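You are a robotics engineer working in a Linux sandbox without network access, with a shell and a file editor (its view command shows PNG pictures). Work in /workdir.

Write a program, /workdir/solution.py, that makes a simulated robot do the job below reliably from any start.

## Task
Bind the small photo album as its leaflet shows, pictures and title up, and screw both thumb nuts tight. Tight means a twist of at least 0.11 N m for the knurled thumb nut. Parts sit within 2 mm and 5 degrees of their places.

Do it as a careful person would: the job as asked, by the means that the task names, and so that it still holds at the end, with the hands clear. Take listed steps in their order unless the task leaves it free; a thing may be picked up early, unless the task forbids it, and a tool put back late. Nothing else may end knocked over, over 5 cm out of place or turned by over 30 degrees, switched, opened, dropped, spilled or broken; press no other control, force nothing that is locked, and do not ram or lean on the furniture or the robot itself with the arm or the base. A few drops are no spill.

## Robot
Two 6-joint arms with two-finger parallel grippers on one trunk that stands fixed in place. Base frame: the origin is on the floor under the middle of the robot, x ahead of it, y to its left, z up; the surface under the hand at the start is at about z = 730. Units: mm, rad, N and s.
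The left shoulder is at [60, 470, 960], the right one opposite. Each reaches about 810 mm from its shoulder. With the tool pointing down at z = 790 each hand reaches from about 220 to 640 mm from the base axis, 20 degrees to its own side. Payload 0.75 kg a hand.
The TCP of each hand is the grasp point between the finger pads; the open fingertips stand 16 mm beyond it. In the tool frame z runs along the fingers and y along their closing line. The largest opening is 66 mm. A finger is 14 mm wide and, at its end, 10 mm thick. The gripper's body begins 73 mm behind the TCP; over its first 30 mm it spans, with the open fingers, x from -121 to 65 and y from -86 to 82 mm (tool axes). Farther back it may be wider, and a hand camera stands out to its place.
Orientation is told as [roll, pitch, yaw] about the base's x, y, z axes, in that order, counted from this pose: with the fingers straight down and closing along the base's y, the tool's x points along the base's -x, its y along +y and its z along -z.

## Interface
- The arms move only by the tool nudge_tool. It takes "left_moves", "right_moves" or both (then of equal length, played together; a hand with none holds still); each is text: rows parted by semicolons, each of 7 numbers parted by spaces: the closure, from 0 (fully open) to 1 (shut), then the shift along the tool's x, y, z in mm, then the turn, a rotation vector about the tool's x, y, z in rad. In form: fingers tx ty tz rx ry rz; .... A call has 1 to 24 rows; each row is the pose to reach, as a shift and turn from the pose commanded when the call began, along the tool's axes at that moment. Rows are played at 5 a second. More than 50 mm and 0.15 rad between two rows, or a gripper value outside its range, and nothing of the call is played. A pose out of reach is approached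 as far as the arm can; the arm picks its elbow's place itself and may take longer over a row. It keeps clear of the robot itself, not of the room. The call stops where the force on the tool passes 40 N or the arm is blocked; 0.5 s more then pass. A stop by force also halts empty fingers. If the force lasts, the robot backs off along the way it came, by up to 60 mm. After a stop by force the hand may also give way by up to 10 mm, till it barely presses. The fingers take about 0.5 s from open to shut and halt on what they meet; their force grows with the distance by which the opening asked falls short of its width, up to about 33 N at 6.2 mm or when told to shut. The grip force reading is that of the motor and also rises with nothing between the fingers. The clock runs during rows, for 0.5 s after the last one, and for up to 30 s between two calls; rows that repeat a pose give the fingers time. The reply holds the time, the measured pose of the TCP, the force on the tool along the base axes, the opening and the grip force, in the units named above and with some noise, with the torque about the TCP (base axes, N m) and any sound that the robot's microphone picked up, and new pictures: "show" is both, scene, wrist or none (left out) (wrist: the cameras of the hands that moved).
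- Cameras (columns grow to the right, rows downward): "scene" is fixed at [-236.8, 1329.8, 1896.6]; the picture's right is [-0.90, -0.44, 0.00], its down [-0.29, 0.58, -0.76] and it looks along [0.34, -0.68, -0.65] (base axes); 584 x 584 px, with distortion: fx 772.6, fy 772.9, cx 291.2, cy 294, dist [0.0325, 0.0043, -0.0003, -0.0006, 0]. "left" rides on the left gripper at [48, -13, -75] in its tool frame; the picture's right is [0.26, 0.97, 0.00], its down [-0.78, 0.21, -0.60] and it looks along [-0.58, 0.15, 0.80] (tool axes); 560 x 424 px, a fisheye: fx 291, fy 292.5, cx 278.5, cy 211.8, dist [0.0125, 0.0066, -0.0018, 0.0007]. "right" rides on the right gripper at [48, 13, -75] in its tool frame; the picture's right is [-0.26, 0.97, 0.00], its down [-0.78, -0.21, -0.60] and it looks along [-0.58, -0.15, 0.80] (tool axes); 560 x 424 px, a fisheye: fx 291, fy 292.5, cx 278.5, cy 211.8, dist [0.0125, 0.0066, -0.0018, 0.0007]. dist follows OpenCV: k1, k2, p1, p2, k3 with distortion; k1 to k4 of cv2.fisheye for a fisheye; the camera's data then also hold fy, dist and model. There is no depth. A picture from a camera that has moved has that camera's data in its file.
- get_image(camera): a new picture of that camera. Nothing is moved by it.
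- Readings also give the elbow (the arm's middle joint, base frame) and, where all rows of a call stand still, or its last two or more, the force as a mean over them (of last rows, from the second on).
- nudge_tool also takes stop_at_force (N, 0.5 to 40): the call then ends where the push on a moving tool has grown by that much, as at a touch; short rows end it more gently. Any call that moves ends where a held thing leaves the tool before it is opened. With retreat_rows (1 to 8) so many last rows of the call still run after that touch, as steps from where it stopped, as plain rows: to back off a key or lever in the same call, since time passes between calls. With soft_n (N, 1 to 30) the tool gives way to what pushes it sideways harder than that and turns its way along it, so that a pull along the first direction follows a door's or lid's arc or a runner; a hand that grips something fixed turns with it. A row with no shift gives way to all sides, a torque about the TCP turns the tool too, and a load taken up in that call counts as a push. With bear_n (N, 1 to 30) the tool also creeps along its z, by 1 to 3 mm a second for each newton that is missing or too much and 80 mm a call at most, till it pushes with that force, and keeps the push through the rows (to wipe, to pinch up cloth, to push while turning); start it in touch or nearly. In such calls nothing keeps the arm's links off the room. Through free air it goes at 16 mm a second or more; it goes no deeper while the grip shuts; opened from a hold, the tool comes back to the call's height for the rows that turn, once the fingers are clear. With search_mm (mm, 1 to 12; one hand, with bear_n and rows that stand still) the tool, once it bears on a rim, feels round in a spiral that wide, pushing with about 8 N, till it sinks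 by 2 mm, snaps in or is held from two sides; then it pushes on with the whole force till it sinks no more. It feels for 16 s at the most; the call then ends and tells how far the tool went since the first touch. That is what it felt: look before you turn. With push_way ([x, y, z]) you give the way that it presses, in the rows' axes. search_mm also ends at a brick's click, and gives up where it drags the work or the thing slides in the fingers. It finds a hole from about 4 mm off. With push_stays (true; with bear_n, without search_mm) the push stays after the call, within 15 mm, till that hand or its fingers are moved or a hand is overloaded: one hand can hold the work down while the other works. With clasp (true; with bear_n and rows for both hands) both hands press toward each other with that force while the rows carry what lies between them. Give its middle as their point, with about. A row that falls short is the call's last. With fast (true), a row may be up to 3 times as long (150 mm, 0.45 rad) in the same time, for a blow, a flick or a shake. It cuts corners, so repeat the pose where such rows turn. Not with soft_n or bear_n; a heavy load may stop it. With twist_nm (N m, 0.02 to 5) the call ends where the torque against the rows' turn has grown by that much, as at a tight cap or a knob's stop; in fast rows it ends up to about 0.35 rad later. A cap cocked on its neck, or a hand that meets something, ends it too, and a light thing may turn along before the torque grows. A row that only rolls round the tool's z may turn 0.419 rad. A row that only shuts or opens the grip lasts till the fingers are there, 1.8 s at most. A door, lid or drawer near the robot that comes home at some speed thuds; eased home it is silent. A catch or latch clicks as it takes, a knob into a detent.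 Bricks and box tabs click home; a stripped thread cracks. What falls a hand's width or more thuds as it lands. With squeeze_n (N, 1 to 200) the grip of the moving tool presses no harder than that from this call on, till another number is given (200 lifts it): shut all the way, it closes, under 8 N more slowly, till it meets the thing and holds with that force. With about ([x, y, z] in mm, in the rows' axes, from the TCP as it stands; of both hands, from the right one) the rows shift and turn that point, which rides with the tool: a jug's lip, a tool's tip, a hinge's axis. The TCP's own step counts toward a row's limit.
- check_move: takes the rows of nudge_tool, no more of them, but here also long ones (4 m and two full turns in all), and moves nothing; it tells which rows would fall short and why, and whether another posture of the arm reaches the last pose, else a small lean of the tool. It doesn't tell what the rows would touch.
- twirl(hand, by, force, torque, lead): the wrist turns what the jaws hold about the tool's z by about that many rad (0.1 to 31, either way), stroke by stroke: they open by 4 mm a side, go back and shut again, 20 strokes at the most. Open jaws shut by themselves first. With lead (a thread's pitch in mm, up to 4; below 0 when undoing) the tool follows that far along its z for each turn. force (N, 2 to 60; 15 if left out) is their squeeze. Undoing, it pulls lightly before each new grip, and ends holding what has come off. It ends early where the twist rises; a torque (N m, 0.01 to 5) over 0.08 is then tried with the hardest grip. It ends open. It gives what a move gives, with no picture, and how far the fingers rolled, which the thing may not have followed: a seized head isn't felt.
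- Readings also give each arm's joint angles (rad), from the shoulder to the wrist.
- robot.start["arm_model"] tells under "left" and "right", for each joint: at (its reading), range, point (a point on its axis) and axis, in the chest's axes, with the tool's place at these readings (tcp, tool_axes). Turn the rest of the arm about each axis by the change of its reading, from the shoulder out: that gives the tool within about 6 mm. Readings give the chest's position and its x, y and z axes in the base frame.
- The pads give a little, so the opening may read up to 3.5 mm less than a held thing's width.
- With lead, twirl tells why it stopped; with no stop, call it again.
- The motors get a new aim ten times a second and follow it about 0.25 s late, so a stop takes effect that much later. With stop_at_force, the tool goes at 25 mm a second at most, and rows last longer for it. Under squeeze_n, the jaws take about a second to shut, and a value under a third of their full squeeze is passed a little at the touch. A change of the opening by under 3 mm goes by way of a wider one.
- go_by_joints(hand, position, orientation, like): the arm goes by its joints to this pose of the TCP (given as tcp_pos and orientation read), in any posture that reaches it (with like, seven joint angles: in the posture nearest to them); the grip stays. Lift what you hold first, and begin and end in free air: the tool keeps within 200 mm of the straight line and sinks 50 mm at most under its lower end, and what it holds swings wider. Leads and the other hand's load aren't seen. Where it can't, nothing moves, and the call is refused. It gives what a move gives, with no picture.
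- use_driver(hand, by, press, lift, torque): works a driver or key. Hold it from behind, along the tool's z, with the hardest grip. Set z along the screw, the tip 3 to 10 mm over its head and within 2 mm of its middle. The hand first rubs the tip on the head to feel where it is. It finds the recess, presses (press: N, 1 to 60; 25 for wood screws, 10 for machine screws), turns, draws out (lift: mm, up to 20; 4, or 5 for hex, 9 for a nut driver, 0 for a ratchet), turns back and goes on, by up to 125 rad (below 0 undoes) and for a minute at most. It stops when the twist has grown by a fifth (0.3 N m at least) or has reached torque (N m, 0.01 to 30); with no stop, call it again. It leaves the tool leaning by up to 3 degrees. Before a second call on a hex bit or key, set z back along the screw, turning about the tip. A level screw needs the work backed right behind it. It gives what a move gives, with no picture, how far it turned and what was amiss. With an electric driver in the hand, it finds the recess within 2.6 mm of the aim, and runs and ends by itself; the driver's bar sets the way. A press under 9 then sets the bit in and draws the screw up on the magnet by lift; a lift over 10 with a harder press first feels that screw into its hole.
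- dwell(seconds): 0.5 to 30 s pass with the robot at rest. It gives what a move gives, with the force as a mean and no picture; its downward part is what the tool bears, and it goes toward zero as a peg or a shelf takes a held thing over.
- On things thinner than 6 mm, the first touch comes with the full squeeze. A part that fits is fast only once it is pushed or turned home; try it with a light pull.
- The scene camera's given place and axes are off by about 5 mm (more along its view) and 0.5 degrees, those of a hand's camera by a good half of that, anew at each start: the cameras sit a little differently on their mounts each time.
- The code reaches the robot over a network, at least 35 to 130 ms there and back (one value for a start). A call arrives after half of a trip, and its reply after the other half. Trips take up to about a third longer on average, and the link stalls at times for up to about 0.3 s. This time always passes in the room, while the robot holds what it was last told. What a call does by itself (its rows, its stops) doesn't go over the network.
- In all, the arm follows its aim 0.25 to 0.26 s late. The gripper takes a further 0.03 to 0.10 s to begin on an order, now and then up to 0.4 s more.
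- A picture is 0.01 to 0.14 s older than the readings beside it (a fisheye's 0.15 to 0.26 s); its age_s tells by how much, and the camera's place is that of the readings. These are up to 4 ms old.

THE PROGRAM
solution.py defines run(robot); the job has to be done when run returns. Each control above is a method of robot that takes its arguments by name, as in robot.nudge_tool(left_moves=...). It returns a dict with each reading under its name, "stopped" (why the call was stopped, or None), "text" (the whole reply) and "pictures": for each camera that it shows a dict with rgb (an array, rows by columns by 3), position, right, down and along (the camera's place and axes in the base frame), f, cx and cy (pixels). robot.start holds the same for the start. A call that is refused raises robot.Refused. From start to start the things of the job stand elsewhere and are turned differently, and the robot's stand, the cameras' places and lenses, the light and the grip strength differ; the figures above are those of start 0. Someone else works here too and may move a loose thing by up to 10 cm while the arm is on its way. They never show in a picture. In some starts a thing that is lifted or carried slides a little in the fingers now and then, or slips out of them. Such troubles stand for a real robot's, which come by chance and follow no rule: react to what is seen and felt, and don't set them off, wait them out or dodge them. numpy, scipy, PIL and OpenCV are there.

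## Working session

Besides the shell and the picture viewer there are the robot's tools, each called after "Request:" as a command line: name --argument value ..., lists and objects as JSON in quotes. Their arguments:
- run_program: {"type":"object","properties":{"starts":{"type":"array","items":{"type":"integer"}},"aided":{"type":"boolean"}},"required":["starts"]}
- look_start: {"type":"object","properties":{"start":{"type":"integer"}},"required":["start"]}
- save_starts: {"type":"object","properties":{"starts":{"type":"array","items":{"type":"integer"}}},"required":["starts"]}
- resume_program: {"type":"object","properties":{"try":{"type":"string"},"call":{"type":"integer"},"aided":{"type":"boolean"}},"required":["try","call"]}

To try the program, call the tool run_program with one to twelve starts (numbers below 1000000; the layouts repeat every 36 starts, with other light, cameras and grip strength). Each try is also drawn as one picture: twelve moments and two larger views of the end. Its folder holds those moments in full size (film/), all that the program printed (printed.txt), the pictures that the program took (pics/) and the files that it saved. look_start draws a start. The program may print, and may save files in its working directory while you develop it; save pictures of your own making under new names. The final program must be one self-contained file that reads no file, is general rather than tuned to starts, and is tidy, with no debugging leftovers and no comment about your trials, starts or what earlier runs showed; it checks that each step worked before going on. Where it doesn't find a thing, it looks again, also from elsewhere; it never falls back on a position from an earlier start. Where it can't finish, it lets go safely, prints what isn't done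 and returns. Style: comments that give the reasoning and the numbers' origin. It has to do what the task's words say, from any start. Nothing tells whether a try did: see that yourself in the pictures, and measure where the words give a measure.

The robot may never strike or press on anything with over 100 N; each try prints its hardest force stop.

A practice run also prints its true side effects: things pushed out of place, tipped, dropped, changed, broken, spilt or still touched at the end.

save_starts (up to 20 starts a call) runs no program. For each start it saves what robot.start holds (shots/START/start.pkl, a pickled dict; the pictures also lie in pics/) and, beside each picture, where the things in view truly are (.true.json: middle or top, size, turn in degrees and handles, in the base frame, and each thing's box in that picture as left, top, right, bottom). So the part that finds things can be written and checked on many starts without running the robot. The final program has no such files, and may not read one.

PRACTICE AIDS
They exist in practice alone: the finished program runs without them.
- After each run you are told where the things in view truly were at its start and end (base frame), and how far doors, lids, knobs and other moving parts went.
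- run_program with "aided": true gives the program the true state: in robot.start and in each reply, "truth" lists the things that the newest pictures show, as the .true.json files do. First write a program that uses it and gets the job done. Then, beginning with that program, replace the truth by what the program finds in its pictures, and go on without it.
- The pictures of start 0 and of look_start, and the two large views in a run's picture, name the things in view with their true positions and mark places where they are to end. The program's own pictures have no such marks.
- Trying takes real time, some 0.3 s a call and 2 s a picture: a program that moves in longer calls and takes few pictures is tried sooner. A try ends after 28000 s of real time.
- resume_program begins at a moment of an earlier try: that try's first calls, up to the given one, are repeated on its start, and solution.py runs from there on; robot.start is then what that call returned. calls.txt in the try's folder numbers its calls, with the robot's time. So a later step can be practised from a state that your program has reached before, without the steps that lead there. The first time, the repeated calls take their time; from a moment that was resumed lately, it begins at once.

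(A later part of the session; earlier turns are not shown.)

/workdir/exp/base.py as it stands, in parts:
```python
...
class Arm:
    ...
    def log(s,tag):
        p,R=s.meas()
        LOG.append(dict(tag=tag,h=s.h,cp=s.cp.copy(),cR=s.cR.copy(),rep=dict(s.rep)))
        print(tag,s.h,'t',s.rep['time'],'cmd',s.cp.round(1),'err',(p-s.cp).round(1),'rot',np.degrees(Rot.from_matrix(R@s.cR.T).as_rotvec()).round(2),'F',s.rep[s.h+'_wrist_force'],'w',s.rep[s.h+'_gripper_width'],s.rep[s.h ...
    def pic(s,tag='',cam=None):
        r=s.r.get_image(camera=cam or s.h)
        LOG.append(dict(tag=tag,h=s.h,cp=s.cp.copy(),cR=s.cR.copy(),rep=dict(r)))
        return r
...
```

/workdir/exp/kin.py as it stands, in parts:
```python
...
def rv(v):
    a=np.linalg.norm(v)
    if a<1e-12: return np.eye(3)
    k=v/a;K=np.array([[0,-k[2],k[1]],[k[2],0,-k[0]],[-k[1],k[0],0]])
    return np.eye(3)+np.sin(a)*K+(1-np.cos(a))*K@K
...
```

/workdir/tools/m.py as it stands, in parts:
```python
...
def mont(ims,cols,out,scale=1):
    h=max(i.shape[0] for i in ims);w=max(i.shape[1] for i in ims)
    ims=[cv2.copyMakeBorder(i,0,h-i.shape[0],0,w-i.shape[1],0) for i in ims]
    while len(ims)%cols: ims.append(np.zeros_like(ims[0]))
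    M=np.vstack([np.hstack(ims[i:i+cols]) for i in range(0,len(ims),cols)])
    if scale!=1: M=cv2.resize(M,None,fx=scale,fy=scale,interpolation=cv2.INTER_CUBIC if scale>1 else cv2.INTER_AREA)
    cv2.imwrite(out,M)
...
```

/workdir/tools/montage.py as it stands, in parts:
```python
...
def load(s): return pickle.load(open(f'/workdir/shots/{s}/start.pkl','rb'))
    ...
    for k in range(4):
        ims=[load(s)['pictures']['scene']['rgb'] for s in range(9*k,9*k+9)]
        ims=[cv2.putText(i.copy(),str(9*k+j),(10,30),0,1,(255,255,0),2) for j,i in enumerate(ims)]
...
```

Request:
run_program --starts '[0,8,27]' --aided true

```text
start 0: the program ran to its end; ended at 187 s after 107 calls; force stops 0; side effects: none; picture: runs/004_start0/film.png
truly, at the start (base frame, mm): blue album page middle [280.0, 319.0, 750.0], turned 104.0 degrees; album spacer middle [252.0, 415.0, 747.0], turned 119.0 degrees; orange album page middle [477.0, -94.0, 748.0], turned -1.0 degrees; album spacer middle [310.0, 339.0, 748.0], turned 78.0 degrees; yellow album page middle [498.0, 200.0, 748.0], turned -179.0 degrees; album spacer middle [386.0, 404.0, 747.0], turned -27.0 degrees; green album page middle [479.0, -5.0, 748.0], turned -1.0 degrees; album spacer middle [382.0, 458.0, 731.0], turned 164.0 degrees; album front cover middle [482.0, 84.0, 748.0], turned -1.0 degrees; knurled thumb nut middle [355.0, 30.0, 737.0], turned 93.0 degrees; knurled thumb nut middle [361.0, -63.0, 737.0], turned -36.0 degrees; album back cover middle [285.0, 100.0, 762.0], turned -90.0 degrees; spacer rest middle [322.0, 365.0, 738.0], turned 2.0 degrees; page rest middle [482.0, 84.0, 738.0], turned -91.0 degrees; album leaflet middle [735.0, 147.0, 863.0], turned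 -90.0 degrees; pink mailer right inner wall middle [320.0, 518.0, 731.0], turned to -0.0 degrees (shut 90.0, open 0.0)
truly, at the end (base frame, mm): blue album page middle [280.0, 319.0, 750.0], turned 104.0 degrees; album spacer middle [252.0, 415.0, 747.0], turned 119.0 degrees; orange album page middle [477.0, -94.0, 748.0], turned -1.0 degrees; album spacer middle [310.0, 339.0, 748.0], turned 78.0 degrees; yellow album page middle [498.0, 200.0, 748.0], turned -179.0 degrees; album spacer middle [386.0, 404.0, 747.0], turned -27.0 degrees; green album page middle [479.0, -5.0, 748.0], turned -1.0 degrees; album spacer middle [382.0, 458.0, 731.0], turned 164.0 degrees; album front cover middle [482.0, 84.0, 748.0], turned -1.0 degrees; knurled thumb nut middle [355.0, 30.0, 737.0], turned 93.0 degrees; knurled thumb nut middle [361.0, -63.0, 737.0], turned -36.0 degrees; album back cover middle [285.0, 100.0, 762.0], turned -90.0 degrees; page rest middle [482.0, 84.0, 738.0], turned -91.0 degrees; pink mailer right inner wall middle [320.0, 518.0, 731.0], turned to -0.0 degrees (shut 90.0, open 0.0); pink mailer right wall top middle [320.0, 548.0, 731.0], turned to -0.0 degrees (shut 90.0, open 0.0); pink mailer right outer wall middle [320.0, 579.0, 731.0], turned to -0.0 degrees (shut 90.0, open 0.0)
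truly, parts that move: pink mailer right inner wall turns from 90 (shut) to 0 (open) degrees: -0 at the start, -0 to -0 on the way, -0 at the end; pink mailer right wall top turns from 90 (shut) to 0 (open) degrees: -0 at the start, -0 to -0 on the way, -0 at the end; pink mailer right outer wall turns from 90 (shut) to 0 (open) degrees: -0 at the start, -0 to -0 on the way, -0 at the end; pink mailer right back ear turns from 90 (shut) to 0 (open) degrees: 0 at the start, 0 to 0 on the way, 0 at the end
.56  0.23 -0.27] F [6.4, 14.2, -0.9] w 65.9 0.1 None
cal right t 157.3 cmd [290.9  36.4 906.5] err [  0.2  -5.3 -15.8] rot [-1.65  0.15 -0.17] F [5.4, 13.0, -0.8] w 65.9 0.0 None
 right t 158.2 cmd [290.9  36.4 906.5] err [  0.1  -5.3 -15.7] rot [-1.65  0.15 -0.11] F [5.5, 12.5, -0.2] w 65.9 0.0 None
 right t 162.4 cmd [318.9  43.5 906.5] err [ -2.1  -4.6 -16.1] rot [-1.49  0.35  0.81] F [8.1, 12.7, -0.2] w 65.9 0.0 None
cal right t 164.2 cmd [318.9  43.5 850.1] err [-0.1 -3.1  8.8] rot [ 0.58 -0.99  0.16] F [0.7, 1.2, 3.2] w 65.9 0.2 None
 right t 165.1 cmd [318.9  43.5 850.1] err [-0.2 -3.2  8.5] rot [ 0.46 -0.99  0.17] F [0.3, 0.6, 2.9] w 65.9 0.0 None
 right t 167.0 cmd [310.6  47.3 850.1] err [-1.9 -3.4  5. ] rot [ 0.42 -0.69  0.17] F [-7.2, -9.9, 1.1] w 65.9 0.1 None
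cal right t 168.6 cmd [310.6  47.3 834.8] err [-0.1 -1.9  7.7] rot [ 0.66 -0.62  0.3 ] F [0.2, -0.3, 2.8] w 65.9 0.0 None
 right t 169.6 cmd [310.6  47.3 890.5] err [ -3.3  -6.5 -20.4] rot [-1.5   0.92  0.47] F [-0.1, 1.2, -4.7] w 65.9 0.0 None
 right t 171.0 cmd [352.   38.7 890.5] err [ 0.3 -4.4  5. ] rot [ 0.49 -0.51  0.32] F [-7.1, -12.0, -0.1] w 65.9 0.1 None
cal right t 172.6 cmd [352.   38.7 890.5] err [ 0.7 -4.4  5.8] rot [ 0.48 -0.63  0.3 ] F [-7.1, -11.4, -0.9] w 65.9 0.1 None
 right t 173.4 cmd [352.   38.7 890.5] err [ 0.7 -4.3  5.8] rot [ 0.48 -0.63  0.3 ] F [-6.3, -10.5, -1.6] w 65.9 0.1 None
 right t 174.7 cmd [279.9  58.5 890.5] err [ 1.  -4.   4.9] rot [ 0.41 -0.53  0.42] F [-4.6, -14.2, -1.9] w 65.9 0.1 None
cal right t 176.5 cmd [279.9  58.5 843.4] err [ 1.3 -3.   7.7] rot [ 0.47 -0.63  0.55] F [0.0, 2.1, 2.3] w 65.9 0.0 None
 right t 177.5 cmd [279.9  58.5 889.5] err [  0.2  -6.5 -11.2] rot [-1.27  0.04  0.13] F [-1.2, -4.7, -3.4] w 65.9 0.1 None
 right t 179.5 cmd [274.   30.6 889.5] err [ -1.5  -4.9 -15. ] rot [-1.53 -0.   -0.05] F [4.1, 11.9, -1.0] w 65.9 0.0 None
cal right t 181.1 cmd [274.   30.6 889.5] err [ -1.6  -5.1 -14.8] rot [-1.53 -0.    0.06] F [5.4, 10.9, -1.8] w 65.9 0.0 None
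 right t 181.9 cmd [274.   30.6 889.5] err [ -1.6  -5.1 -14.6] rot [-1.53 -0.    0.06] F [5.0, 9.9, -1.8] w 65.9 0.1 None
 right t 184.6 cmd [291.1  50.1 889.5] err [-1.1 -3.9  4.9] rot [ 0.39 -0.7  -0.16] F [-7.0, -13.4, -2.3] w 65.9 0.1 None
cal right t 186.2 cmd [291.1  50.1 871.1] err [-0.1 -1.9  8.9] rot [ 0.64 -0.85  0.06] F [0.0, 0.9, 2.6] w 65.9 0.0 None
 right t 187.2 cmd [291.1  50.1 901.1] err [-1.9 -6.1 -8.4] rot [-0.79 -0.1   0.36] F [-3.5, -6.8, -3.5] w 65.9 0.1 None

start 8: the program ran to its end; ended at 229 s after 126 calls; force stops 0; side effects: none; picture: runs/004_start8/film.png
truly, at the start (base frame, mm): blue album page middle [436.0, 129.0, 748.0], turned 179.0 degrees; album spacer middle [197.0, 321.0, 731.0], turned 78.0 degrees; orange album page middle [485.0, -172.0, 748.0], turned 2.0 degrees; album spacer middle [265.0, 226.0, 744.0], turned -92.0 degrees; yellow album page middle [450.0, 314.0, 742.0], turned -174.0 degrees; album spacer middle [472.0, 195.0, 747.0], turned 176.0 degrees; green album page middle [482.0, -83.0, 748.0], turned 2.0 degrees; album spacer middle [356.0, 288.0, 747.0], turned -95.0 degrees; album front cover middle [479.0, 5.0, 748.0], turned 2.0 degrees; knurled thumb nut middle [231.0, -129.0, 737.0], turned 14.0 degrees; knurled thumb nut middle [344.0, -139.0, 737.0], turned -111.0 degrees; album back cover middle [285.0, 0.0, 762.0], turned -90.0 degrees; spacer rest middle [290.0, 293.0, 738.0], turned -5.0 degrees; page rest middle [479.0, 5.0, 738.0], turned -88.0 degrees; pink mailer right inner wall middle [320.0, 418.0, 731.0], turned to -0.0 degrees (shut 90.0, open 0.0)
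truly, at the end (base frame, mm): blue album page middle [436.0, 129.0, 748.0], turned 179.0 degrees; album spacer middle [197.0, 321.0, 731.0], turned 78.0 degrees; orange album page middle [485.0, -172.0, 748.0], turned 2.0 degrees; album spacer middle [265.0, 226.0, 744.0], turned -92.0 degrees; yellow album page middle [450.0, 314.0, 742.0], turned -174.0 degrees; album spacer middle [472.0, 195.0, 747.0], turned 176.0 degrees; green album page middle [482.0, -83.0, 748.0], turned 2.0 degrees; album spacer middle [356.0, 288.0, 747.0], turned -95.0 degrees; album front cover middle [479.0, 5.0, 748.0], turned 2.0 degrees; knurled thumb nut middle [231.0, -129.0, 737.0], turned 14.0 degrees; knurled thumb nut middle [344.0, -139.0, 737.0], turned -111.0 degrees; album back cover middle [285.0, 0.0, 762.0], turned -90.0 degrees; page rest middle [479.0, 5.0, 738.0], turned -88.0 degrees; pink mailer right outer wall middle [320.0, 479.0, 731.0], turned to -0.0 degrees (shut 90.0, open 0.0); pink mailer right wall top middle [320.0, 448.0, 731.0], turned to -0.0 degrees (shut 90.0, open 0.0); pink mailer right back ear middle [395.0, 489.0, 731.0], turned to 0.0 degrees (shut 90.0, open 0.0)
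truly, parts that move: pink mailer right inner wall turns from 90 (shut) to 0 (open) degrees: -0 at the start, -0 to -0 on the way, -0 at the end; pink mailer right wall top turns from 90 (shut) to 0 (open) degrees: -0 at the start, -0 to -0 on the way, -0 at the end; pink mailer right outer wall turns from 90 (shut) to 0 (open) degrees: -0 at the start, -0 to -0 on the way, -0 at the end; pink mailer right back ear turns from 90 (shut) to 0 (open) degrees: 0 at the start, 0 to 0 on the way, 0 at the end; pink mailer right front ear turns from 90 (shut) to 0 (open) degrees: -0 at the start, -0 to -0 on the way, -0 at the end
.1 None
cal right t 198.7 cmd [327.5 -40.7 914.9] err [  0.   -1.5 -12.6] rot [-1.01  1.01 -0.25] F [7.5, 10.6, 0.3] w 65.8 0.1 None
 right t 199.5 cmd [327.5 -40.7 944.9] err [ -1.1  -2.9 -16.8] rot [-1.39  1.18 -0.04] F [-0.7, -1.9, -4.7] w 65.8 0.1 None
 right t 203.9 cmd [285. -25. 835.] err [3.  2.  6.8] rot [ 0.63 -0.69 -0.62] F [1.7, 2.9, 2.9] w 65.8 0.0 None
bl right t 205.5 cmd [285. -25. 805.] err [2.  2.  5.3] rot [ 0.29 -0.52 -0.1 ] F [-1.0, 0.3, 2.7] w 65.8 0.0 None
bl right t 206.9 cmd [293. -25. 805.] err [0.1 0.4 3. ] rot [-0.   -0.29 -0.22] F [-5.3, -9.9, 0.8] w 65.8 0.1 None
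bl right t 208.3 cmd [296. -25. 805.] err [-0.6  1.1  3.1] rot [ 0.11 -0.4  -0.1 ] F [-5.1, -10.0, -0.2] w 65.8 0.1 None
bl right t 209.7 cmd [288. -25. 805.] err [2.8 1.2 1. ] rot [-0.23 -0.29 -0.1 ] F [4.0, 5.1, 0.9] w 65.8 0.0 None
bl right t 211.1 cmd [285. -25. 805.] err [ 1.9  0.5 -1.5] rot [-0.4  -0.11 -0.1 ] F [3.2, 6.7, 0.3] w 65.8 0.2 None
bl right t 212.5 cmd [285. -17. 805.] err [ 1.2 -0.7  2.5] rot [ 0.11 -0.4  -0.1 ] F [-5.2, -10.5, 1.2] w 65.8 0.1 None
bl right t 213.8 cmd [285. -25. 805.] err [ 0.8  0.5 -3.7] rot [-0.57  0.   -0.1 ] F [3.5, 6.7, -0.5] w 65.8 0.1 None
bl right t 215.2 cmd [285. -28. 805.] err [-0.7 -0.9 -8.3] rot [-1.09  0.17 -0.1 ] F [4.3, 8.7, -1.2] w 65.8 0.0 None
bl right t 216.7 cmd [285. -28. 813.] err [ -1.5  -3.1 -14.8] rot [-1.6   0.52 -0.11] F [0.7, 2.6, -4.4] w 65.8 0.1 None
bl right t 218.0 cmd [285. -28. 805.] err [ 0.  -0.9 -6.5] rot [-0.97  0.17 -0.1 ] F [4.5, 8.3, -1.7] w 65.8 0.0 None
bl right t 219.4 cmd [285. -28. 800.] err [ 0.5  0.6 -2.1] rot [-0.4  -0.11 -0.1 ] F [2.3, 5.2, -0.3] w 65.8 0.1 None
bl right t 220.8 cmd [285. -28. 800.] err [ 0.5  0.4 -2.2] rot [-0.51 -0.13 -0.05] F [0.4, 0.6, 0.0] w 65.8 0.1 None
bl right t 222.2 cmd [285. -28. 800.] err [ 0.5  0.4 -2.2] rot [-0.52 -0.12  0.47] F [0.3, 0.8, -0.9] w 65.8 0.1 None
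bl right t 223.6 cmd [285. -28. 800.] err [-0.4 -0.2  1.1] rot [-0.29 -0.17  0.13] F [-4.5, -10.1, 0.1] w 65.8 0.0 None
bl right t 225.0 cmd [285. -28. 800.] err [ 1.9  0.9 -1.3] rot [-0.23  0.11  0.01] F [4.3, 6.2, 0.3] w 65.8 0.0 None
bl right t 226.4 cmd [285. -28. 800.] err [ -0.8  -1.5 -11.1] rot [-1.49  0.23  0.13] F [5.0, 10.0, -2.7] w 65.8 0.1 None
bl right t 227.8 cmd [285. -28. 800.] err [ 0.1 -3.3 -5.9] rot [-0.63  0.29  0.01] F [-2.6, -6.1, -0.8] w 65.8 0.0 None
 right t 228.8 cmd [285. -28. 850.] err [ -0.7  -4.4 -16.5] rot [-1.49  0.69  0.12] F [-0.2, -2.1, -3.3] w 65.8 0.2 None

start 27: the program ran to its end; ended at 190 s after 107 calls; force stops 0; side effects: none; picture: runs/004_start27/film.png
truly, at the start (base frame, mm): blue album page middle [318.0, 204.0, 750.0], turned 15.0 degrees; album spacer middle [263.0, 211.0, 749.0], turned 53.0 degrees; orange album page middle [431.0, -226.0, 742.0], turned 167.0 degrees; album spacer middle [336.0, 99.0, 731.0], turned 156.0 degrees; yellow album page middle [530.0, 246.0, 742.0], turned -66.0 degrees; album spacer middle [371.0, 197.0, 747.0], turned -101.0 degrees; green album page middle [537.0, -99.0, 748.0], turned 0.0 degrees; album spacer middle [404.0, 183.0, 747.0], turned -111.0 degrees; album front cover middle [538.0, -10.0, 748.0], turned 0.0 degrees; knurled thumb nut middle [395.0, -264.0, 738.0], turned -15.0 degrees; knurled thumb nut middle [265.0, -78.0, 737.0], turned -114.0 degrees; album back cover middle [335.0, -50.0, 762.0], turned -90.0 degrees; spacer rest middle [343.0, 207.0, 738.0], turned -21.0 degrees; pink mailer right inner wall middle [369.0, 368.0, 731.0], turned to -0.0 degrees (shut 90.0, open 0.0); page rest middle [538.0, -10.0, 738.0],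 turned -90.0 degrees; pink mailer right wall top middle [369.0, 398.0, 731.0], turned to -0.0 degrees (shut 90.0, open 0.0)
truly, at the end (base frame, mm): blue album page middle [318.0, 204.0, 750.0], turned 15.0 degrees; album spacer middle [263.0, 211.0, 749.0], turned 53.0 degrees; orange album page middle [431.0, -226.0, 742.0], turned 167.0 degrees; album spacer middle [336.0, 99.0, 731.0], turned 156.0 degrees; yellow album page middle [530.0, 246.0, 742.0], turned -66.0 degrees; album spacer middle [371.0, 197.0, 747.0], turned -101.0 degrees; green album page middle [537.0, -99.0, 748.0], turned 0.0 degrees; album spacer middle [404.0, 183.0, 747.0], turned -111.0 degrees; album front cover middle [538.0, -10.0, 748.0], turned 0.0 degrees; knurled thumb nut middle [395.0, -264.0, 738.0], turned -15.0 degrees; knurled thumb nut middle [265.0, -78.0, 737.0], turned -114.0 degrees; album back cover middle [335.0, -50.0, 762.0], turned -90.0 degrees; page rest middle [538.0, -10.0, 738.0], turned -90.0 degrees; pink mailer back wall middle [446.0, 545.0, 731.0], turned to -0.0 degrees (shut 90.0, open 0.0); pink mailer middle [369.0, 545.0, 731.0], turned -90.0 degrees; pink mailer lid middle [521.0, 545.0, 731.0], turned to -0.0 degrees (shut 90.0, open 0.0)
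truly, parts that move: pink mailer right inner wall turns from 90 (shut) to 0 (open) degrees: -0 at the start, -0 to -0 on the way, -0 at the end; pink mailer right wall top turns from 90 (shut) to 0 (open) degrees: -0 at the start, -0 to -0 on the way, -0 at the end; pink mailer right outer wall turns from 90 (shut) to 0 (open) degrees: -0 at the start, -0 to -0 on the way, -0 at the end; pink mailer back wall turns from 90 (shut) to 0 (open) degrees: -0 at the start, -0 to -0 on the way, -0 at the end; pink mailer right back ear turns from 90 (shut) to 0 (open) degrees: 0 at the start, 0 to 0 on the way, 0 at the end; pink mailer lid turns from 90 (shut) to 0 (open) degrees: -0 at the start, -0 to -0 on the way, -0 at the end; pink mailer right lid wing turns from 90 (shut) to 0 (open) degrees: 0 at the start, 0 to 0 on the way, 0 at the end
 66.0 0.0 None
cal right t 163.2 cmd [346.2 -60.5 825.1] err [2.9 2.9 6.2] rot [ 0.76 -0.37 -0.24] F [1.8, 1.8, 3.1] w 66.0 0.1 None
 right t 164.0 cmd [346.2 -60.5 855.1] err [ -1.   -3.  -15.6] rot [-1.38  0.95 -0.31] F [-2.3, -2.9, -4.1] w 66.0 0.1 None
 right t 165.8 cmd [335. -75. 835.] err [ -1.4  -1.2 -11.2] rot [-1.37  0.63 -0.17] F [5.4, 8.5, -1.5] w 66.0 0.1 None
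bl right t 167.3 cmd [335. -75. 805.] err [2.6 3.  6.2] rot [ 0.52 -0.69 -0.11] F [1.0, 1.7, 3.3] w 66.0 0.1 None
bl right t 168.7 cmd [343. -75. 805.] err [ 0.4 -0.3  2.9] rot [ 0.06 -0.52  0.01] F [-4.6, -6.1, 1.6] w 66.0 0.1 None
bl right t 170.1 cmd [346. -75. 805.] err [-0.1 -0.8  2.6] rot [ 0.06 -0.52  0.01] F [-6.6, -8.1, 2.2] w 66.0 0.1 None
bl right t 171.5 cmd [338. -75. 805.] err [ 3.2 -0.6 -0.2] rot [-0.11 -0.29  0.13] F [3.4, 4.6, 0.2] w 66.0 0.0 None
bl right t 172.9 cmd [335. -75. 805.] err [ 2.9 -0.6 -1.4] rot [-0.29 -0.17  0.01] F [4.6, 4.5, -0.5] w 66.0 0.1 None
bl right t 174.2 cmd [335. -67. 805.] err [ 2.7 -1.8  3.4] rot [ 0.23 -0.52  0.01] F [-5.1, -8.7, 1.7] w 66.0 0.1 None
bl right t 175.6 cmd [335. -75. 805.] err [ 0.6  0.7 -1.7] rot [-0.4  -0.11 -0.1 ] F [2.9, 5.0, 0.3] w 66.0 0.1 None
bl right t 177.0 cmd [335. -78. 805.] err [-0.1  0.  -5.4] rot [-0.69  0.12 -0.1 ] F [3.6, 6.6, -1.6] w 66.0 0.1 None
bl right t 178.4 cmd [335. -78. 813.] err [ -1.5  -2.3 -12.5] rot [-1.2   0.52 -0.11] F [3.6, 6.7, -4.4] w 66.0 0.0 None
bl right t 179.8 cmd [335. -78. 805.] err [-0.5 -0.9 -4.9] rot [-0.69  0.23 -0.1 ] F [3.3, 4.9, -1.9] w 66.0 0.0 None
bl right t 181.2 cmd [335. -78. 800.] err [ 0.7  0.9 -0.5] rot [-0.11 -0.23 -0.1 ] F [3.0, 4.2, 0.1] w 66.0 0.1 None
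bl right t 182.5 cmd [335. -78. 800.] err [ 0.5  0.8 -0.7] rot [-0.11 -0.23 -0.33] F [0.5, 1.4, -0.2] w 66.0 0.1 None
bl right t 183.9 cmd [335. -78. 800.] err [ 0.5  0.8 -0.7] rot [-0.06 -0.17  0.3 ] F [-3.1, -2.8, 0.5] w 66.0 0.1 None
bl right t 185.3 cmd [335. -78. 800.] err [-0.4  1.2  3.4] rot [ 0.29 -0.4   0.01] F [-5.9, -8.2, 1.2] w 66.0 0.1 None
bl right t 186.7 cmd [335. -78. 800.] err [ 1.8  0.6 -0.8] rot [0.17 0.17 0.07] F [3.2, 5.2, -0.2] w 66.0 0.0 None
bl right t 188.1 cmd [335. -78. 800.] err [-2. -1. -9.] rot [-1.09  0.51  0.14] F [4.9, 7.8, -3.1] w 66.0 0.1 None
bl right t 189.5 cmd [335. -78. 800.] err [-0.5 -2.1 -3.3] rot [-0.29  0.17 -0.39] F [-4.3, -5.9, -0.1] w 66.0 0.0 None
 right t 190.4 cmd [335. -78. 850.] err [ -1.5  -3.7 -16.5] rot [-1.49  1.09 -0.4 ] F [-0.5, -1.4, -4.9] w 66.0 0.0 None
```

```bash
cd /workdir; ls -l --time-style=full-iso runs/*/log.pkl
```

```text
-rw-r--r-- 1 agent agent  6760584 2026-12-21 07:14:26.511514728 +0000 runs/003_start0/log.pkl
-rw-r--r-- 1 agent agent 32570602 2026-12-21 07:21:50.519525660 +0000 runs/004_start0/log.pkl
-rw-r--r-- 1 agent agent 32570717 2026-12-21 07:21:58.631525860 +0000 runs/004_start27/log.pkl
-rw-r--r-- 1 agent agent 44778997 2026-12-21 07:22:53.231527204 +0000 runs/004_start8/log.pkl
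```

```bash
cd /workdir
python3 - <<'E'
import cv2,numpy as np,glob
P='runs/003_start0/pics/'
def z(f,x,y,w,h,s): return cv2.resize(cv2.imread(f)[y:y+h,x:x+w],None,fx=s,fy=s,interpolation=cv2.INTER_CUBIC)
import sys;sys.path.insert(0,'tools');from m import mont
f27=sorted(glob.glob('runs/004_start27/pics/*right.png'));f8=sorted(glob.glob('runs/004_start8/pics/*right.png'))
ims=[z(P+'084_left.png',190,0,200,150,2.8),z(P+'084_left.png',180,160,200,150,2.8),z(P+'090_left.png',200,0,100,130,3.2),cv2.imread(f27[-17]),cv2.imread(f8[-17]),z(f27[-17],100,0,140,106,4)]
mont(ims,3,'view/a.png')
E
```

```text
(no output)
```

View /workdir/view/a.png

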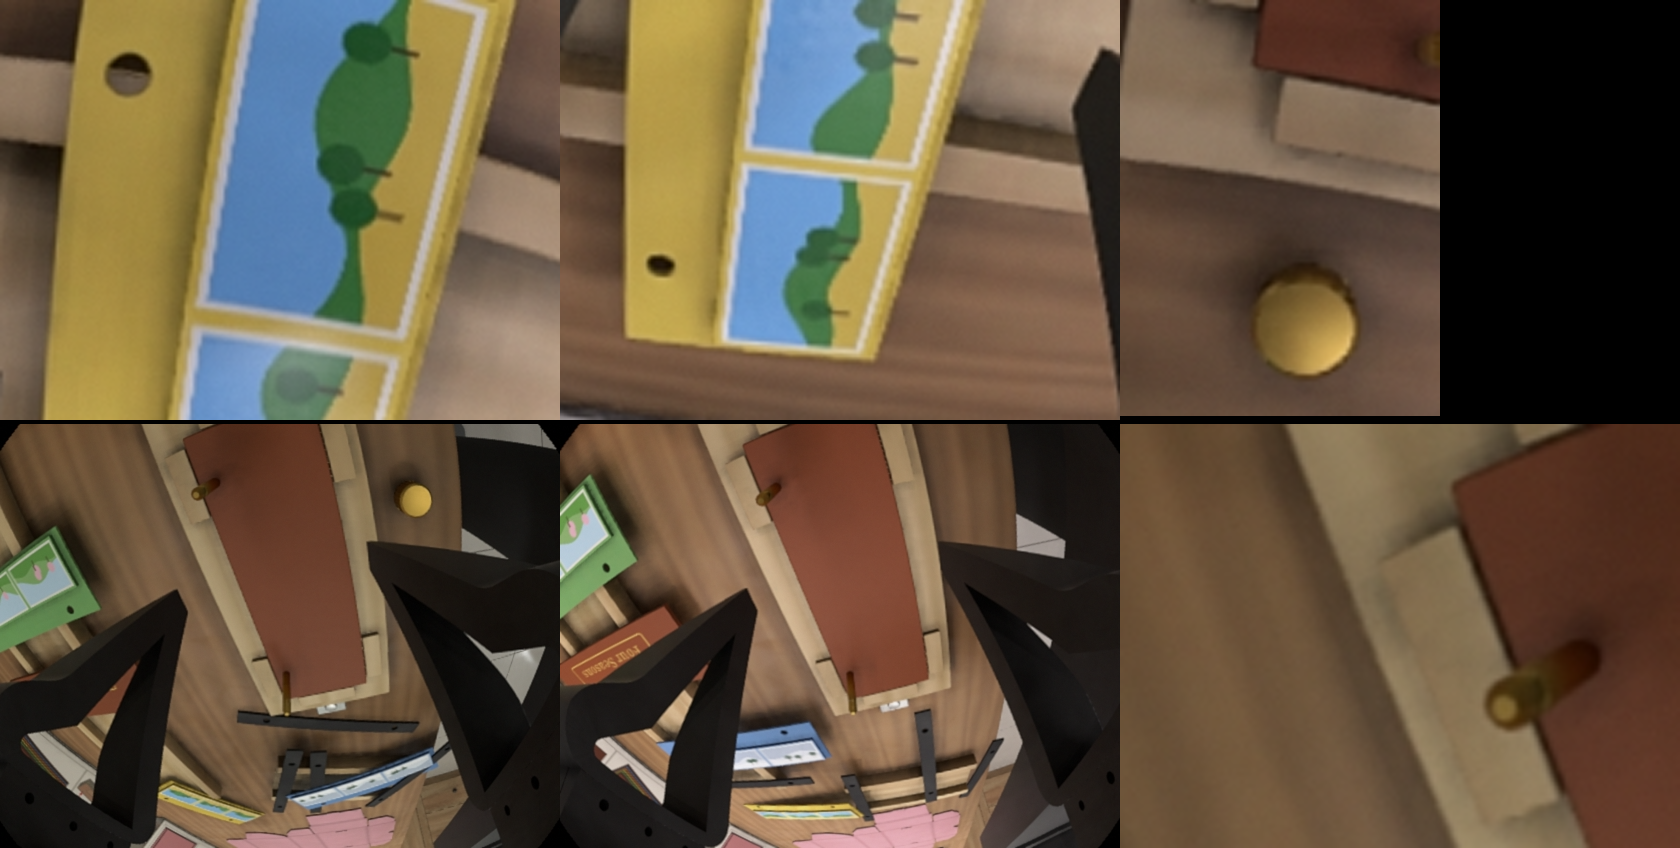

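```bash
cd /workdir; cat > exp/cam.py <<'E'
import numpy as np,cv2
from kin import rv
class Cam:
    def __init__(s,pic):
        s.rgb=pic['rgb'];s.p=np.array(pic['position'],float)
        u,_,v=np.linalg.svd(np.array([pic['right'],pic['down'],pic['along']],float).T);s.R=u@v
        s.f=np.array([pic['f'],pic['fy']]);s.c=np.array([pic['cx'],pic['cy']]);s.k=np.array(pic['dist'])
    def pc(s,X):
        r=np.hypot(X[...,0],X[...,1])+1e-9;t=np.arctan2(r,X[...,2]);t2=t*t;k=s.k
        d=t*(1+t2*(k[0]+t2*(k[1]+t2*(k[2]+t2*k[3]))))/r
        return X[...,:2]*d[...,None]*s.f+s.c
    def proj(s,P): return s.pc((P-s.p)@s.R)
    def rayc(s,px):
        x=(np.asarray(px,float)-s.c)/s.f;d=np.hypot(x[...,0],x[...,1])+1e-9;t=d.copy();k=s.k
        for i in range(6): t2=t*t;t=d/(1+t2*(k[0]+t2*(k[1]+t2*(k[2]+t2*k[3]))))
        return np.concatenate([x*(np.sin(t)/d)[...,None],np.cos(t)[...,None]],-1)
    def hit(s,px,z):
        d=s.rayc(px)@s.R.T;return s.p+d*((z-s.p[2])/d[...,2])[...,None]
E
cat > exp/ba.py <<'E'
import sys;sys.path.insert(0,'/workdir/exp')
from base import *;from kin import *;from cam import *
from scipy.optimize import least_squares
import scipy.sparse as sp, scipy.sparse.linalg as spl
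np.set_printoptions(suppress=True,linewidth=200,precision=2)
run=sys.argv[1]
LG=[l for l in pickle.load(open(run+'/log.pkl','rb')) if l['rep'].get('pictures')]
cams=[Cam(l['rep']['pictures'][l['h']]) for l in LG]
fm={}
for h in ['left','right']:
    st=np.array([c.rgb.max(2) for c,l in zip(cams,LG) if l['h']==h]);m=(np.percentile(st,85,axis=0)<60).astype(np.uint8);fm[h]=cv2.dilate(m,np.ones((9,9)))
    cv2.imwrite(f'view/fm_{h}.png',m*255)
sift=cv2.SIFT_create(2500,contrastThreshold=.012);F=[]
gx,gy=np.meshgrid(np.arange(150,720,.7),np.arange(-400,560,.7));G=np.stack([gx,gy,gx*0+745],-1)
for c,l in zip(cams,LG):
    uv=c.proj(G).astype(np.float32);im=cv2.remap(c.rgb,uv[...,0],uv[...,1],cv2.INTER_CUBIC)
    ok=cv2.remap(1-fm[l['h']],uv[...,0],uv[...,1],cv2.INTER_NEAREST)*(np.linalg.norm(G-c.p,axis=-1)<2*(c.p[2]-745))
    ok=cv2.erode(ok.astype(np.uint8),np.ones((9,9)))
    k,d=sift.detectAndCompute(cv2.cvtColor(im,cv2.COLOR_RGB2GRAY),ok)
    k2=[i for i,x in enumerate(k) if x.size<14]
    P=np.array([[150+.7*k[i].pt[0],-400+.7*k[i].pt[1],745] for i in k2]);F.append((P,c.proj(P),d[k2]))
n=len(cams);M=[]
bf=cv2.BFMatcher()
for i in range(n):
    for j in range(i):
        ms=[m for m,o in bf.knnMatch(F[i][2],F[j][2],k=2) if m.distance<.7*o.distance]
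        a=np.array([m.queryIdx for m in ms],int);b=np.array([m.trainIdx for m in ms],int)
        k=np.linalg.norm(F[i][0][a]-F[j][0][b],axis=1)<70;a=a[k];b=b[k]
        if len(a)<10:continue
        H,k=cv2.findHomography(F[i][0][a,:2],F[j][0][b,:2],cv2.RANSAC,5.)
        if k is None or k.sum()<10:continue
        k=k.ravel()>0
        M+=[((i,x),(j,y)) for x,y in zip(a[k],b[k])]
par={}
def find(x):
    while par.setdefault(x,x)!=x:x=par[x]
    return x
for a,b in M:par[find(a)]=find(b)
tr={}
for x in list(par):tr.setdefault(find(x),[]).append(x)
tr=[t for t in tr.values() if len(t)>=3 and len({i for i,_ in t})==len(t)]
ci=np.array([i for t in tr for i,_ in t]);pi=np.array([k for k,t in enumerate(tr) for _ in t]);uv=np.array([F[i][1][x] for t in tr for i,x in t])
X0=np.array([np.mean([F[i][0][x] for i,x in t],0) for t in tr]);print(len(tr),len(ci),np.bincount(ci))
Rs=np.array([c.R for c in cams]);ps=np.array([c.p for c in cams]);hs=np.array([l['h']=='left' for l in LG])
cl=cams[np.argmax(hs)];cr=cams[np.argmin(hs)]
def res(d,X):
    R=Rot.from_rotvec(d[:,3:]/300).as_matrix()@Rs;Y=np.einsum('ni,nij->nj',X[pi]-(ps+d[:,:3])[ci],R[ci])
    return np.where(hs[ci,None],cl.pc(Y),cr.pc(Y))-uv
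d=np.zeros((n,6));X=X0.copy();N=len(ci)
for it in range(40):
    r=res(d,X);sc=max(.5,10*.75**it);w=1/np.sqrt(1+(r**2).sum(1)/sc**2)
    rows=[];cols=[];v=[]
    for k in range(9):
        d2=d.copy();X2=X.copy()
        if k<6:d2[:,k]+=.01;c=ci*6+k
        else:X2[:,k-6]+=.01;c=n*6+pi*3+k-6
        g=(res(d2,X2)-r)/.01*w[:,None];rows.append(np.arange(2*N));cols.append(np.repeat(c,2));v.append(g.ravel())
    Jm=sp.csr_matrix((np.concatenate(v),(np.concatenate(rows),np.concatenate(cols))),shape=(2*N,n*6+len(X)*3))
    pr=np.r_[np.full(n*6,1e-4),np.tile([1e-7,1e-7,1e-4],len(X))];x=np.r_[d.ravel(),(X-X0).ravel()]
    s=-spl.spsolve((Jm.T@Jm+sp.diags(pr+1e-5)).tocsc(),Jm.T@(r*w[:,None]).ravel()+pr*x)
    d+=s[:n*6].reshape(n,6);X+=s[n*6:].reshape(-1,3)
print('median resid',np.median(np.linalg.norm(res(d,X),axis=1)))
R=Rot.from_rotvec(d[:,3:]/300).as_matrix()@Rs
pickle.dump(dict(R=R,p=ps+d[:,:3],X=X,n=np.bincount(ci,minlength=n)),open(run+'/ba.pkl','wb'))
E
for s in 0 8 27; do time python3 exp/ba.py runs/004_start$s; done
```

```text
1334 7384 [199 171 239 264 263 258 108 102 198 250 119 146 182 202 114  99 100  94 114  85  98  91 104 118  92  89  93  99 102 117 105 203 351 180 367 145 225 162 239 110 194 244  66 232 251]
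median resid 0.2353546560333682
1220 8023 [170 123 222 157 222 113  77 196  68  59 166 127 186 196 121 123 111 125 114  48 106 121 126 129 140 125 122 107 123 123 102 177 148  95 161 119  96 273 299  59 267 161 220 177 202 117  85 105  94
  84 109  91  86  91  93  78  81  85  82  90  61  89]
median resid 0.2763478130578432
1207 6900 [215 244  82 208 251 212 131 197 271 149 168  42 181 208 225 103 183 273 100 116 216 113 109 116 201 193 245 193 122 126 114 107 129 127 127 121 111 137 104 123 120 113 116  51 107]
median resid 0.23470749177615285
real	1m51.321s
user	1m49.903s
sys	0m14.081s

real	2m21.961s
user	2m23.166s
sys	0m14.620s

real	1m0.570s
user	1m3.563s
sys	0m5.373s
```

```bash
cd /workdir; cat > exp/kfit.py <<'E'
import sys;sys.path.insert(0,'/workdir/exp')
from base import *;from kin import *;from cam import *
from scipy.optimize import least_squares
np.set_printoptions(suppress=True,linewidth=200,precision=2)
def load(s):
    run=f'/workdir/runs/004_start{s}'
    LG=[l for l in pickle.load(open(run+'/log.pkl','rb')) if l['rep'].get('pictures')]
    return LG,pickle.load(open(run+'/ba.pkl','rb')),pickle.load(open(f'/workdir/shots/{s}/start.pkl','rb'))
def rect_pts(L,W,step=4):
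    P=[];N=[]
    for sg in (1,-1):
        for x in np.arange(-L/2+3,L/2-2,step):P.append([x,sg*W/2,0]);N.append([0,sg,0])
        for y in np.arange(-W/2+3,W/2-2,step):P.append([sg*L/2,y,0]);N.append([sg,0,0])
    return np.array(P),np.array(N)
if __name__=='__main__':
  for s,jig in [(0,(285,100)),(8,(285,0)),(27,(335,-50))]:
    LG,B,st=load(s);X=B['X']
    # table plane
    k=abs(X[:,2]-np.percentile(X[:,2],25))<15
    for t in [8,4,2,1,1,.7,.7]:
        c=np.linalg.lstsq(np.c_[X[k,:2],np.ones(k.sum())],X[k,2],rcond=None)[0];e=X[:,2]-X[:,:2]@c[:2]-c[2]
        k=abs(e-(np.percentile(e[k],30) if t>1 else 0))<t
    print(s,c,k.sum(),np.histogram(e,np.arange(-4,30,2))[0])
    cams=[Cam(l['rep']['pictures'][l['h']]) for l in LG]
    for c_,R,p in zip(cams,B['R'],B['p']):c_.R=R;c_.p=p
    # coarse: ortho median
    gx,gy=np.meshgrid(np.arange(-80,80,.5)+jig[0],np.arange(-130,130,.5)+jig[1]);G=np.stack([gx,gy,gx*c[0]+gy*c[1]+c[2]+18],-1)
    S=[]
    for c_ in cams:
        uv=c_.proj(G).astype(np.float32);im=cv2.remap(c_.rgb,uv[...,0],uv[...,1],cv2.INTER_LINEAR).astype(float);im[im.max(2)<45]=np.nan;S.append(im)
    im=np.nan_to_num(np.nanmedian(S,0));m=(im[...,0]>1.75*im[...,1]).astype(np.uint8)
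    cs=max(cv2.findContours(m,0,1)[0],key=cv2.contourArea);(u,v),(w,h),a=cv2.minAreaRect(cs);print(u*.5-80,v*.5-130,w*.5,h*.5,a)
    if w<h:a+=90
    a=np.radians((a%180)-180);ctr=np.array([u*.5-80+jig[0],v*.5-130+jig[1],0]);ctr[2]=ctr[:2]@c[:2]+c[2]+18
    nz=np.array([-c[0],-c[1],1]);nz/=np.linalg.norm(nz);Ro=rv(np.cross([0,0,1],nz))@rv(np.array([0,0,a]))
    P,N=rect_pts(170,58);x=np.zeros(8)
    def W(x,P):return ctr+x[:3]+(P*[1+x[6]/170,1+x[7]/58,1])@(rv(x[3:6]/100)@Ro).T
    for Lr in [6,4,2,2]:
        obs=[]
        for c_ in cams:
            a0=c_.proj(W(x,P));t=c_.proj(W(x,P+np.cross(N,[0,0,1])*.5))-a0;n=t[:,::-1]*[1,-1];n/=np.linalg.norm(n,axis=1)[:,None];n*=np.sign(((c_.proj(W(x,P+N))-a0)*n).sum(1))[:,None]
            ss=np.arange(-Lr-1,Lr+1.01,.25);uv=(a0[:,None]+n[:,None]*ss[:,None]).astype(np.float32)
            pr=cv2.remap(c_.rgb.astype(np.float32),uv[...,0],uv[...,1],cv2.INTER_CUBIC)
            sig=pr[...,1]-.5*pr[...,0];g=sig[:,8:]-sig[:,:-8];j=g.argmax(1)
            ok=(g.max(1)>8)&(pr.max(2).min(1)>45)&(((c_.p-W(x,P))@Ro*N).sum(1)<5)
            obs.append((c_,ok,n[ok],(a0+n*ss[4:-4][j][:,None])[ok]))
        f=lambda x:np.concatenate([((c_.proj(W(x,P[ok]))-e)*n).sum(1) for c_,ok,n,e in obs])
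        o=least_squares(f,x,loss='cauchy',f_scale=.4);x=o.x
    print(x,np.median(abs(o.fun)),len(o.fun))
    sc=1/(1+x[6]/170);Rg=rv(np.array([0,0,-np.pi/2]))@(rv(x[3:6]/100)@Ro).T
    tf=lambda P:(P-ctr-x[:3])@Rg.T*sc+[*jig,748]
    X=tf(X);print('table',np.linalg.lstsq(np.c_[X[k,:2]-jig,np.ones(k.sum())],X[k,2],rcond=None)[0]*[1000,1000,1])
    B['Rt']=Rg@B['R'];B['pt']=tf(B['p']);B['Xt']=X
    pickle.dump(B,open(f'/workdir/runs/004_start{s}/ba.pkl','wb'))
E
python3 exp/kfit.py 2>&1 | grep -v -i -e warn -e nanmed
```

```text
0 [ -0.    -0.01 748.41] 362 [134 279 409  74  24  26  18   3   1   1   3   4   5   5   0   2]
-4.976264953613281 3.30059814453125 47.172760009765625 148.05372619628906 1.4320961236953735
[ -0.58   3.2  -17.81  -0.03   1.95  -0.45   8.18  -2.97] 0.2759031215087465 3022
table [ 18.81  -0.35 747.95]
8 [  0.01  -0.01 745.26] 155 [ 91 132 283 208  90  16  12   6   4   3   2   2   1   4   2   5]
-3.4813232421875 3.193115234375 48.48076629638672 143.8281707763672 0.8184555768966675
[  0.23   1.69 -14.38   0.4    4.18  -0.08  15.16  -3.54] 0.49522648120364154 3635
table [ 41.68  -4.23 744.76]
27 [  0.01  -0.01 739.2 ] 136 [ 69 138 193 174  93  58  33  21  47  58   2   3   1   1   2   1]
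-6.410057067871094 -27.120437622070312 46.8985710144043 99.64315795898438 1.4232048988342285
[  1.13   6.18 -12.16   1.02   4.32  -1.85  24.81  -4.91] 0.27487747839735893 2417
table [ 43.58 -10.6  742.83]
```

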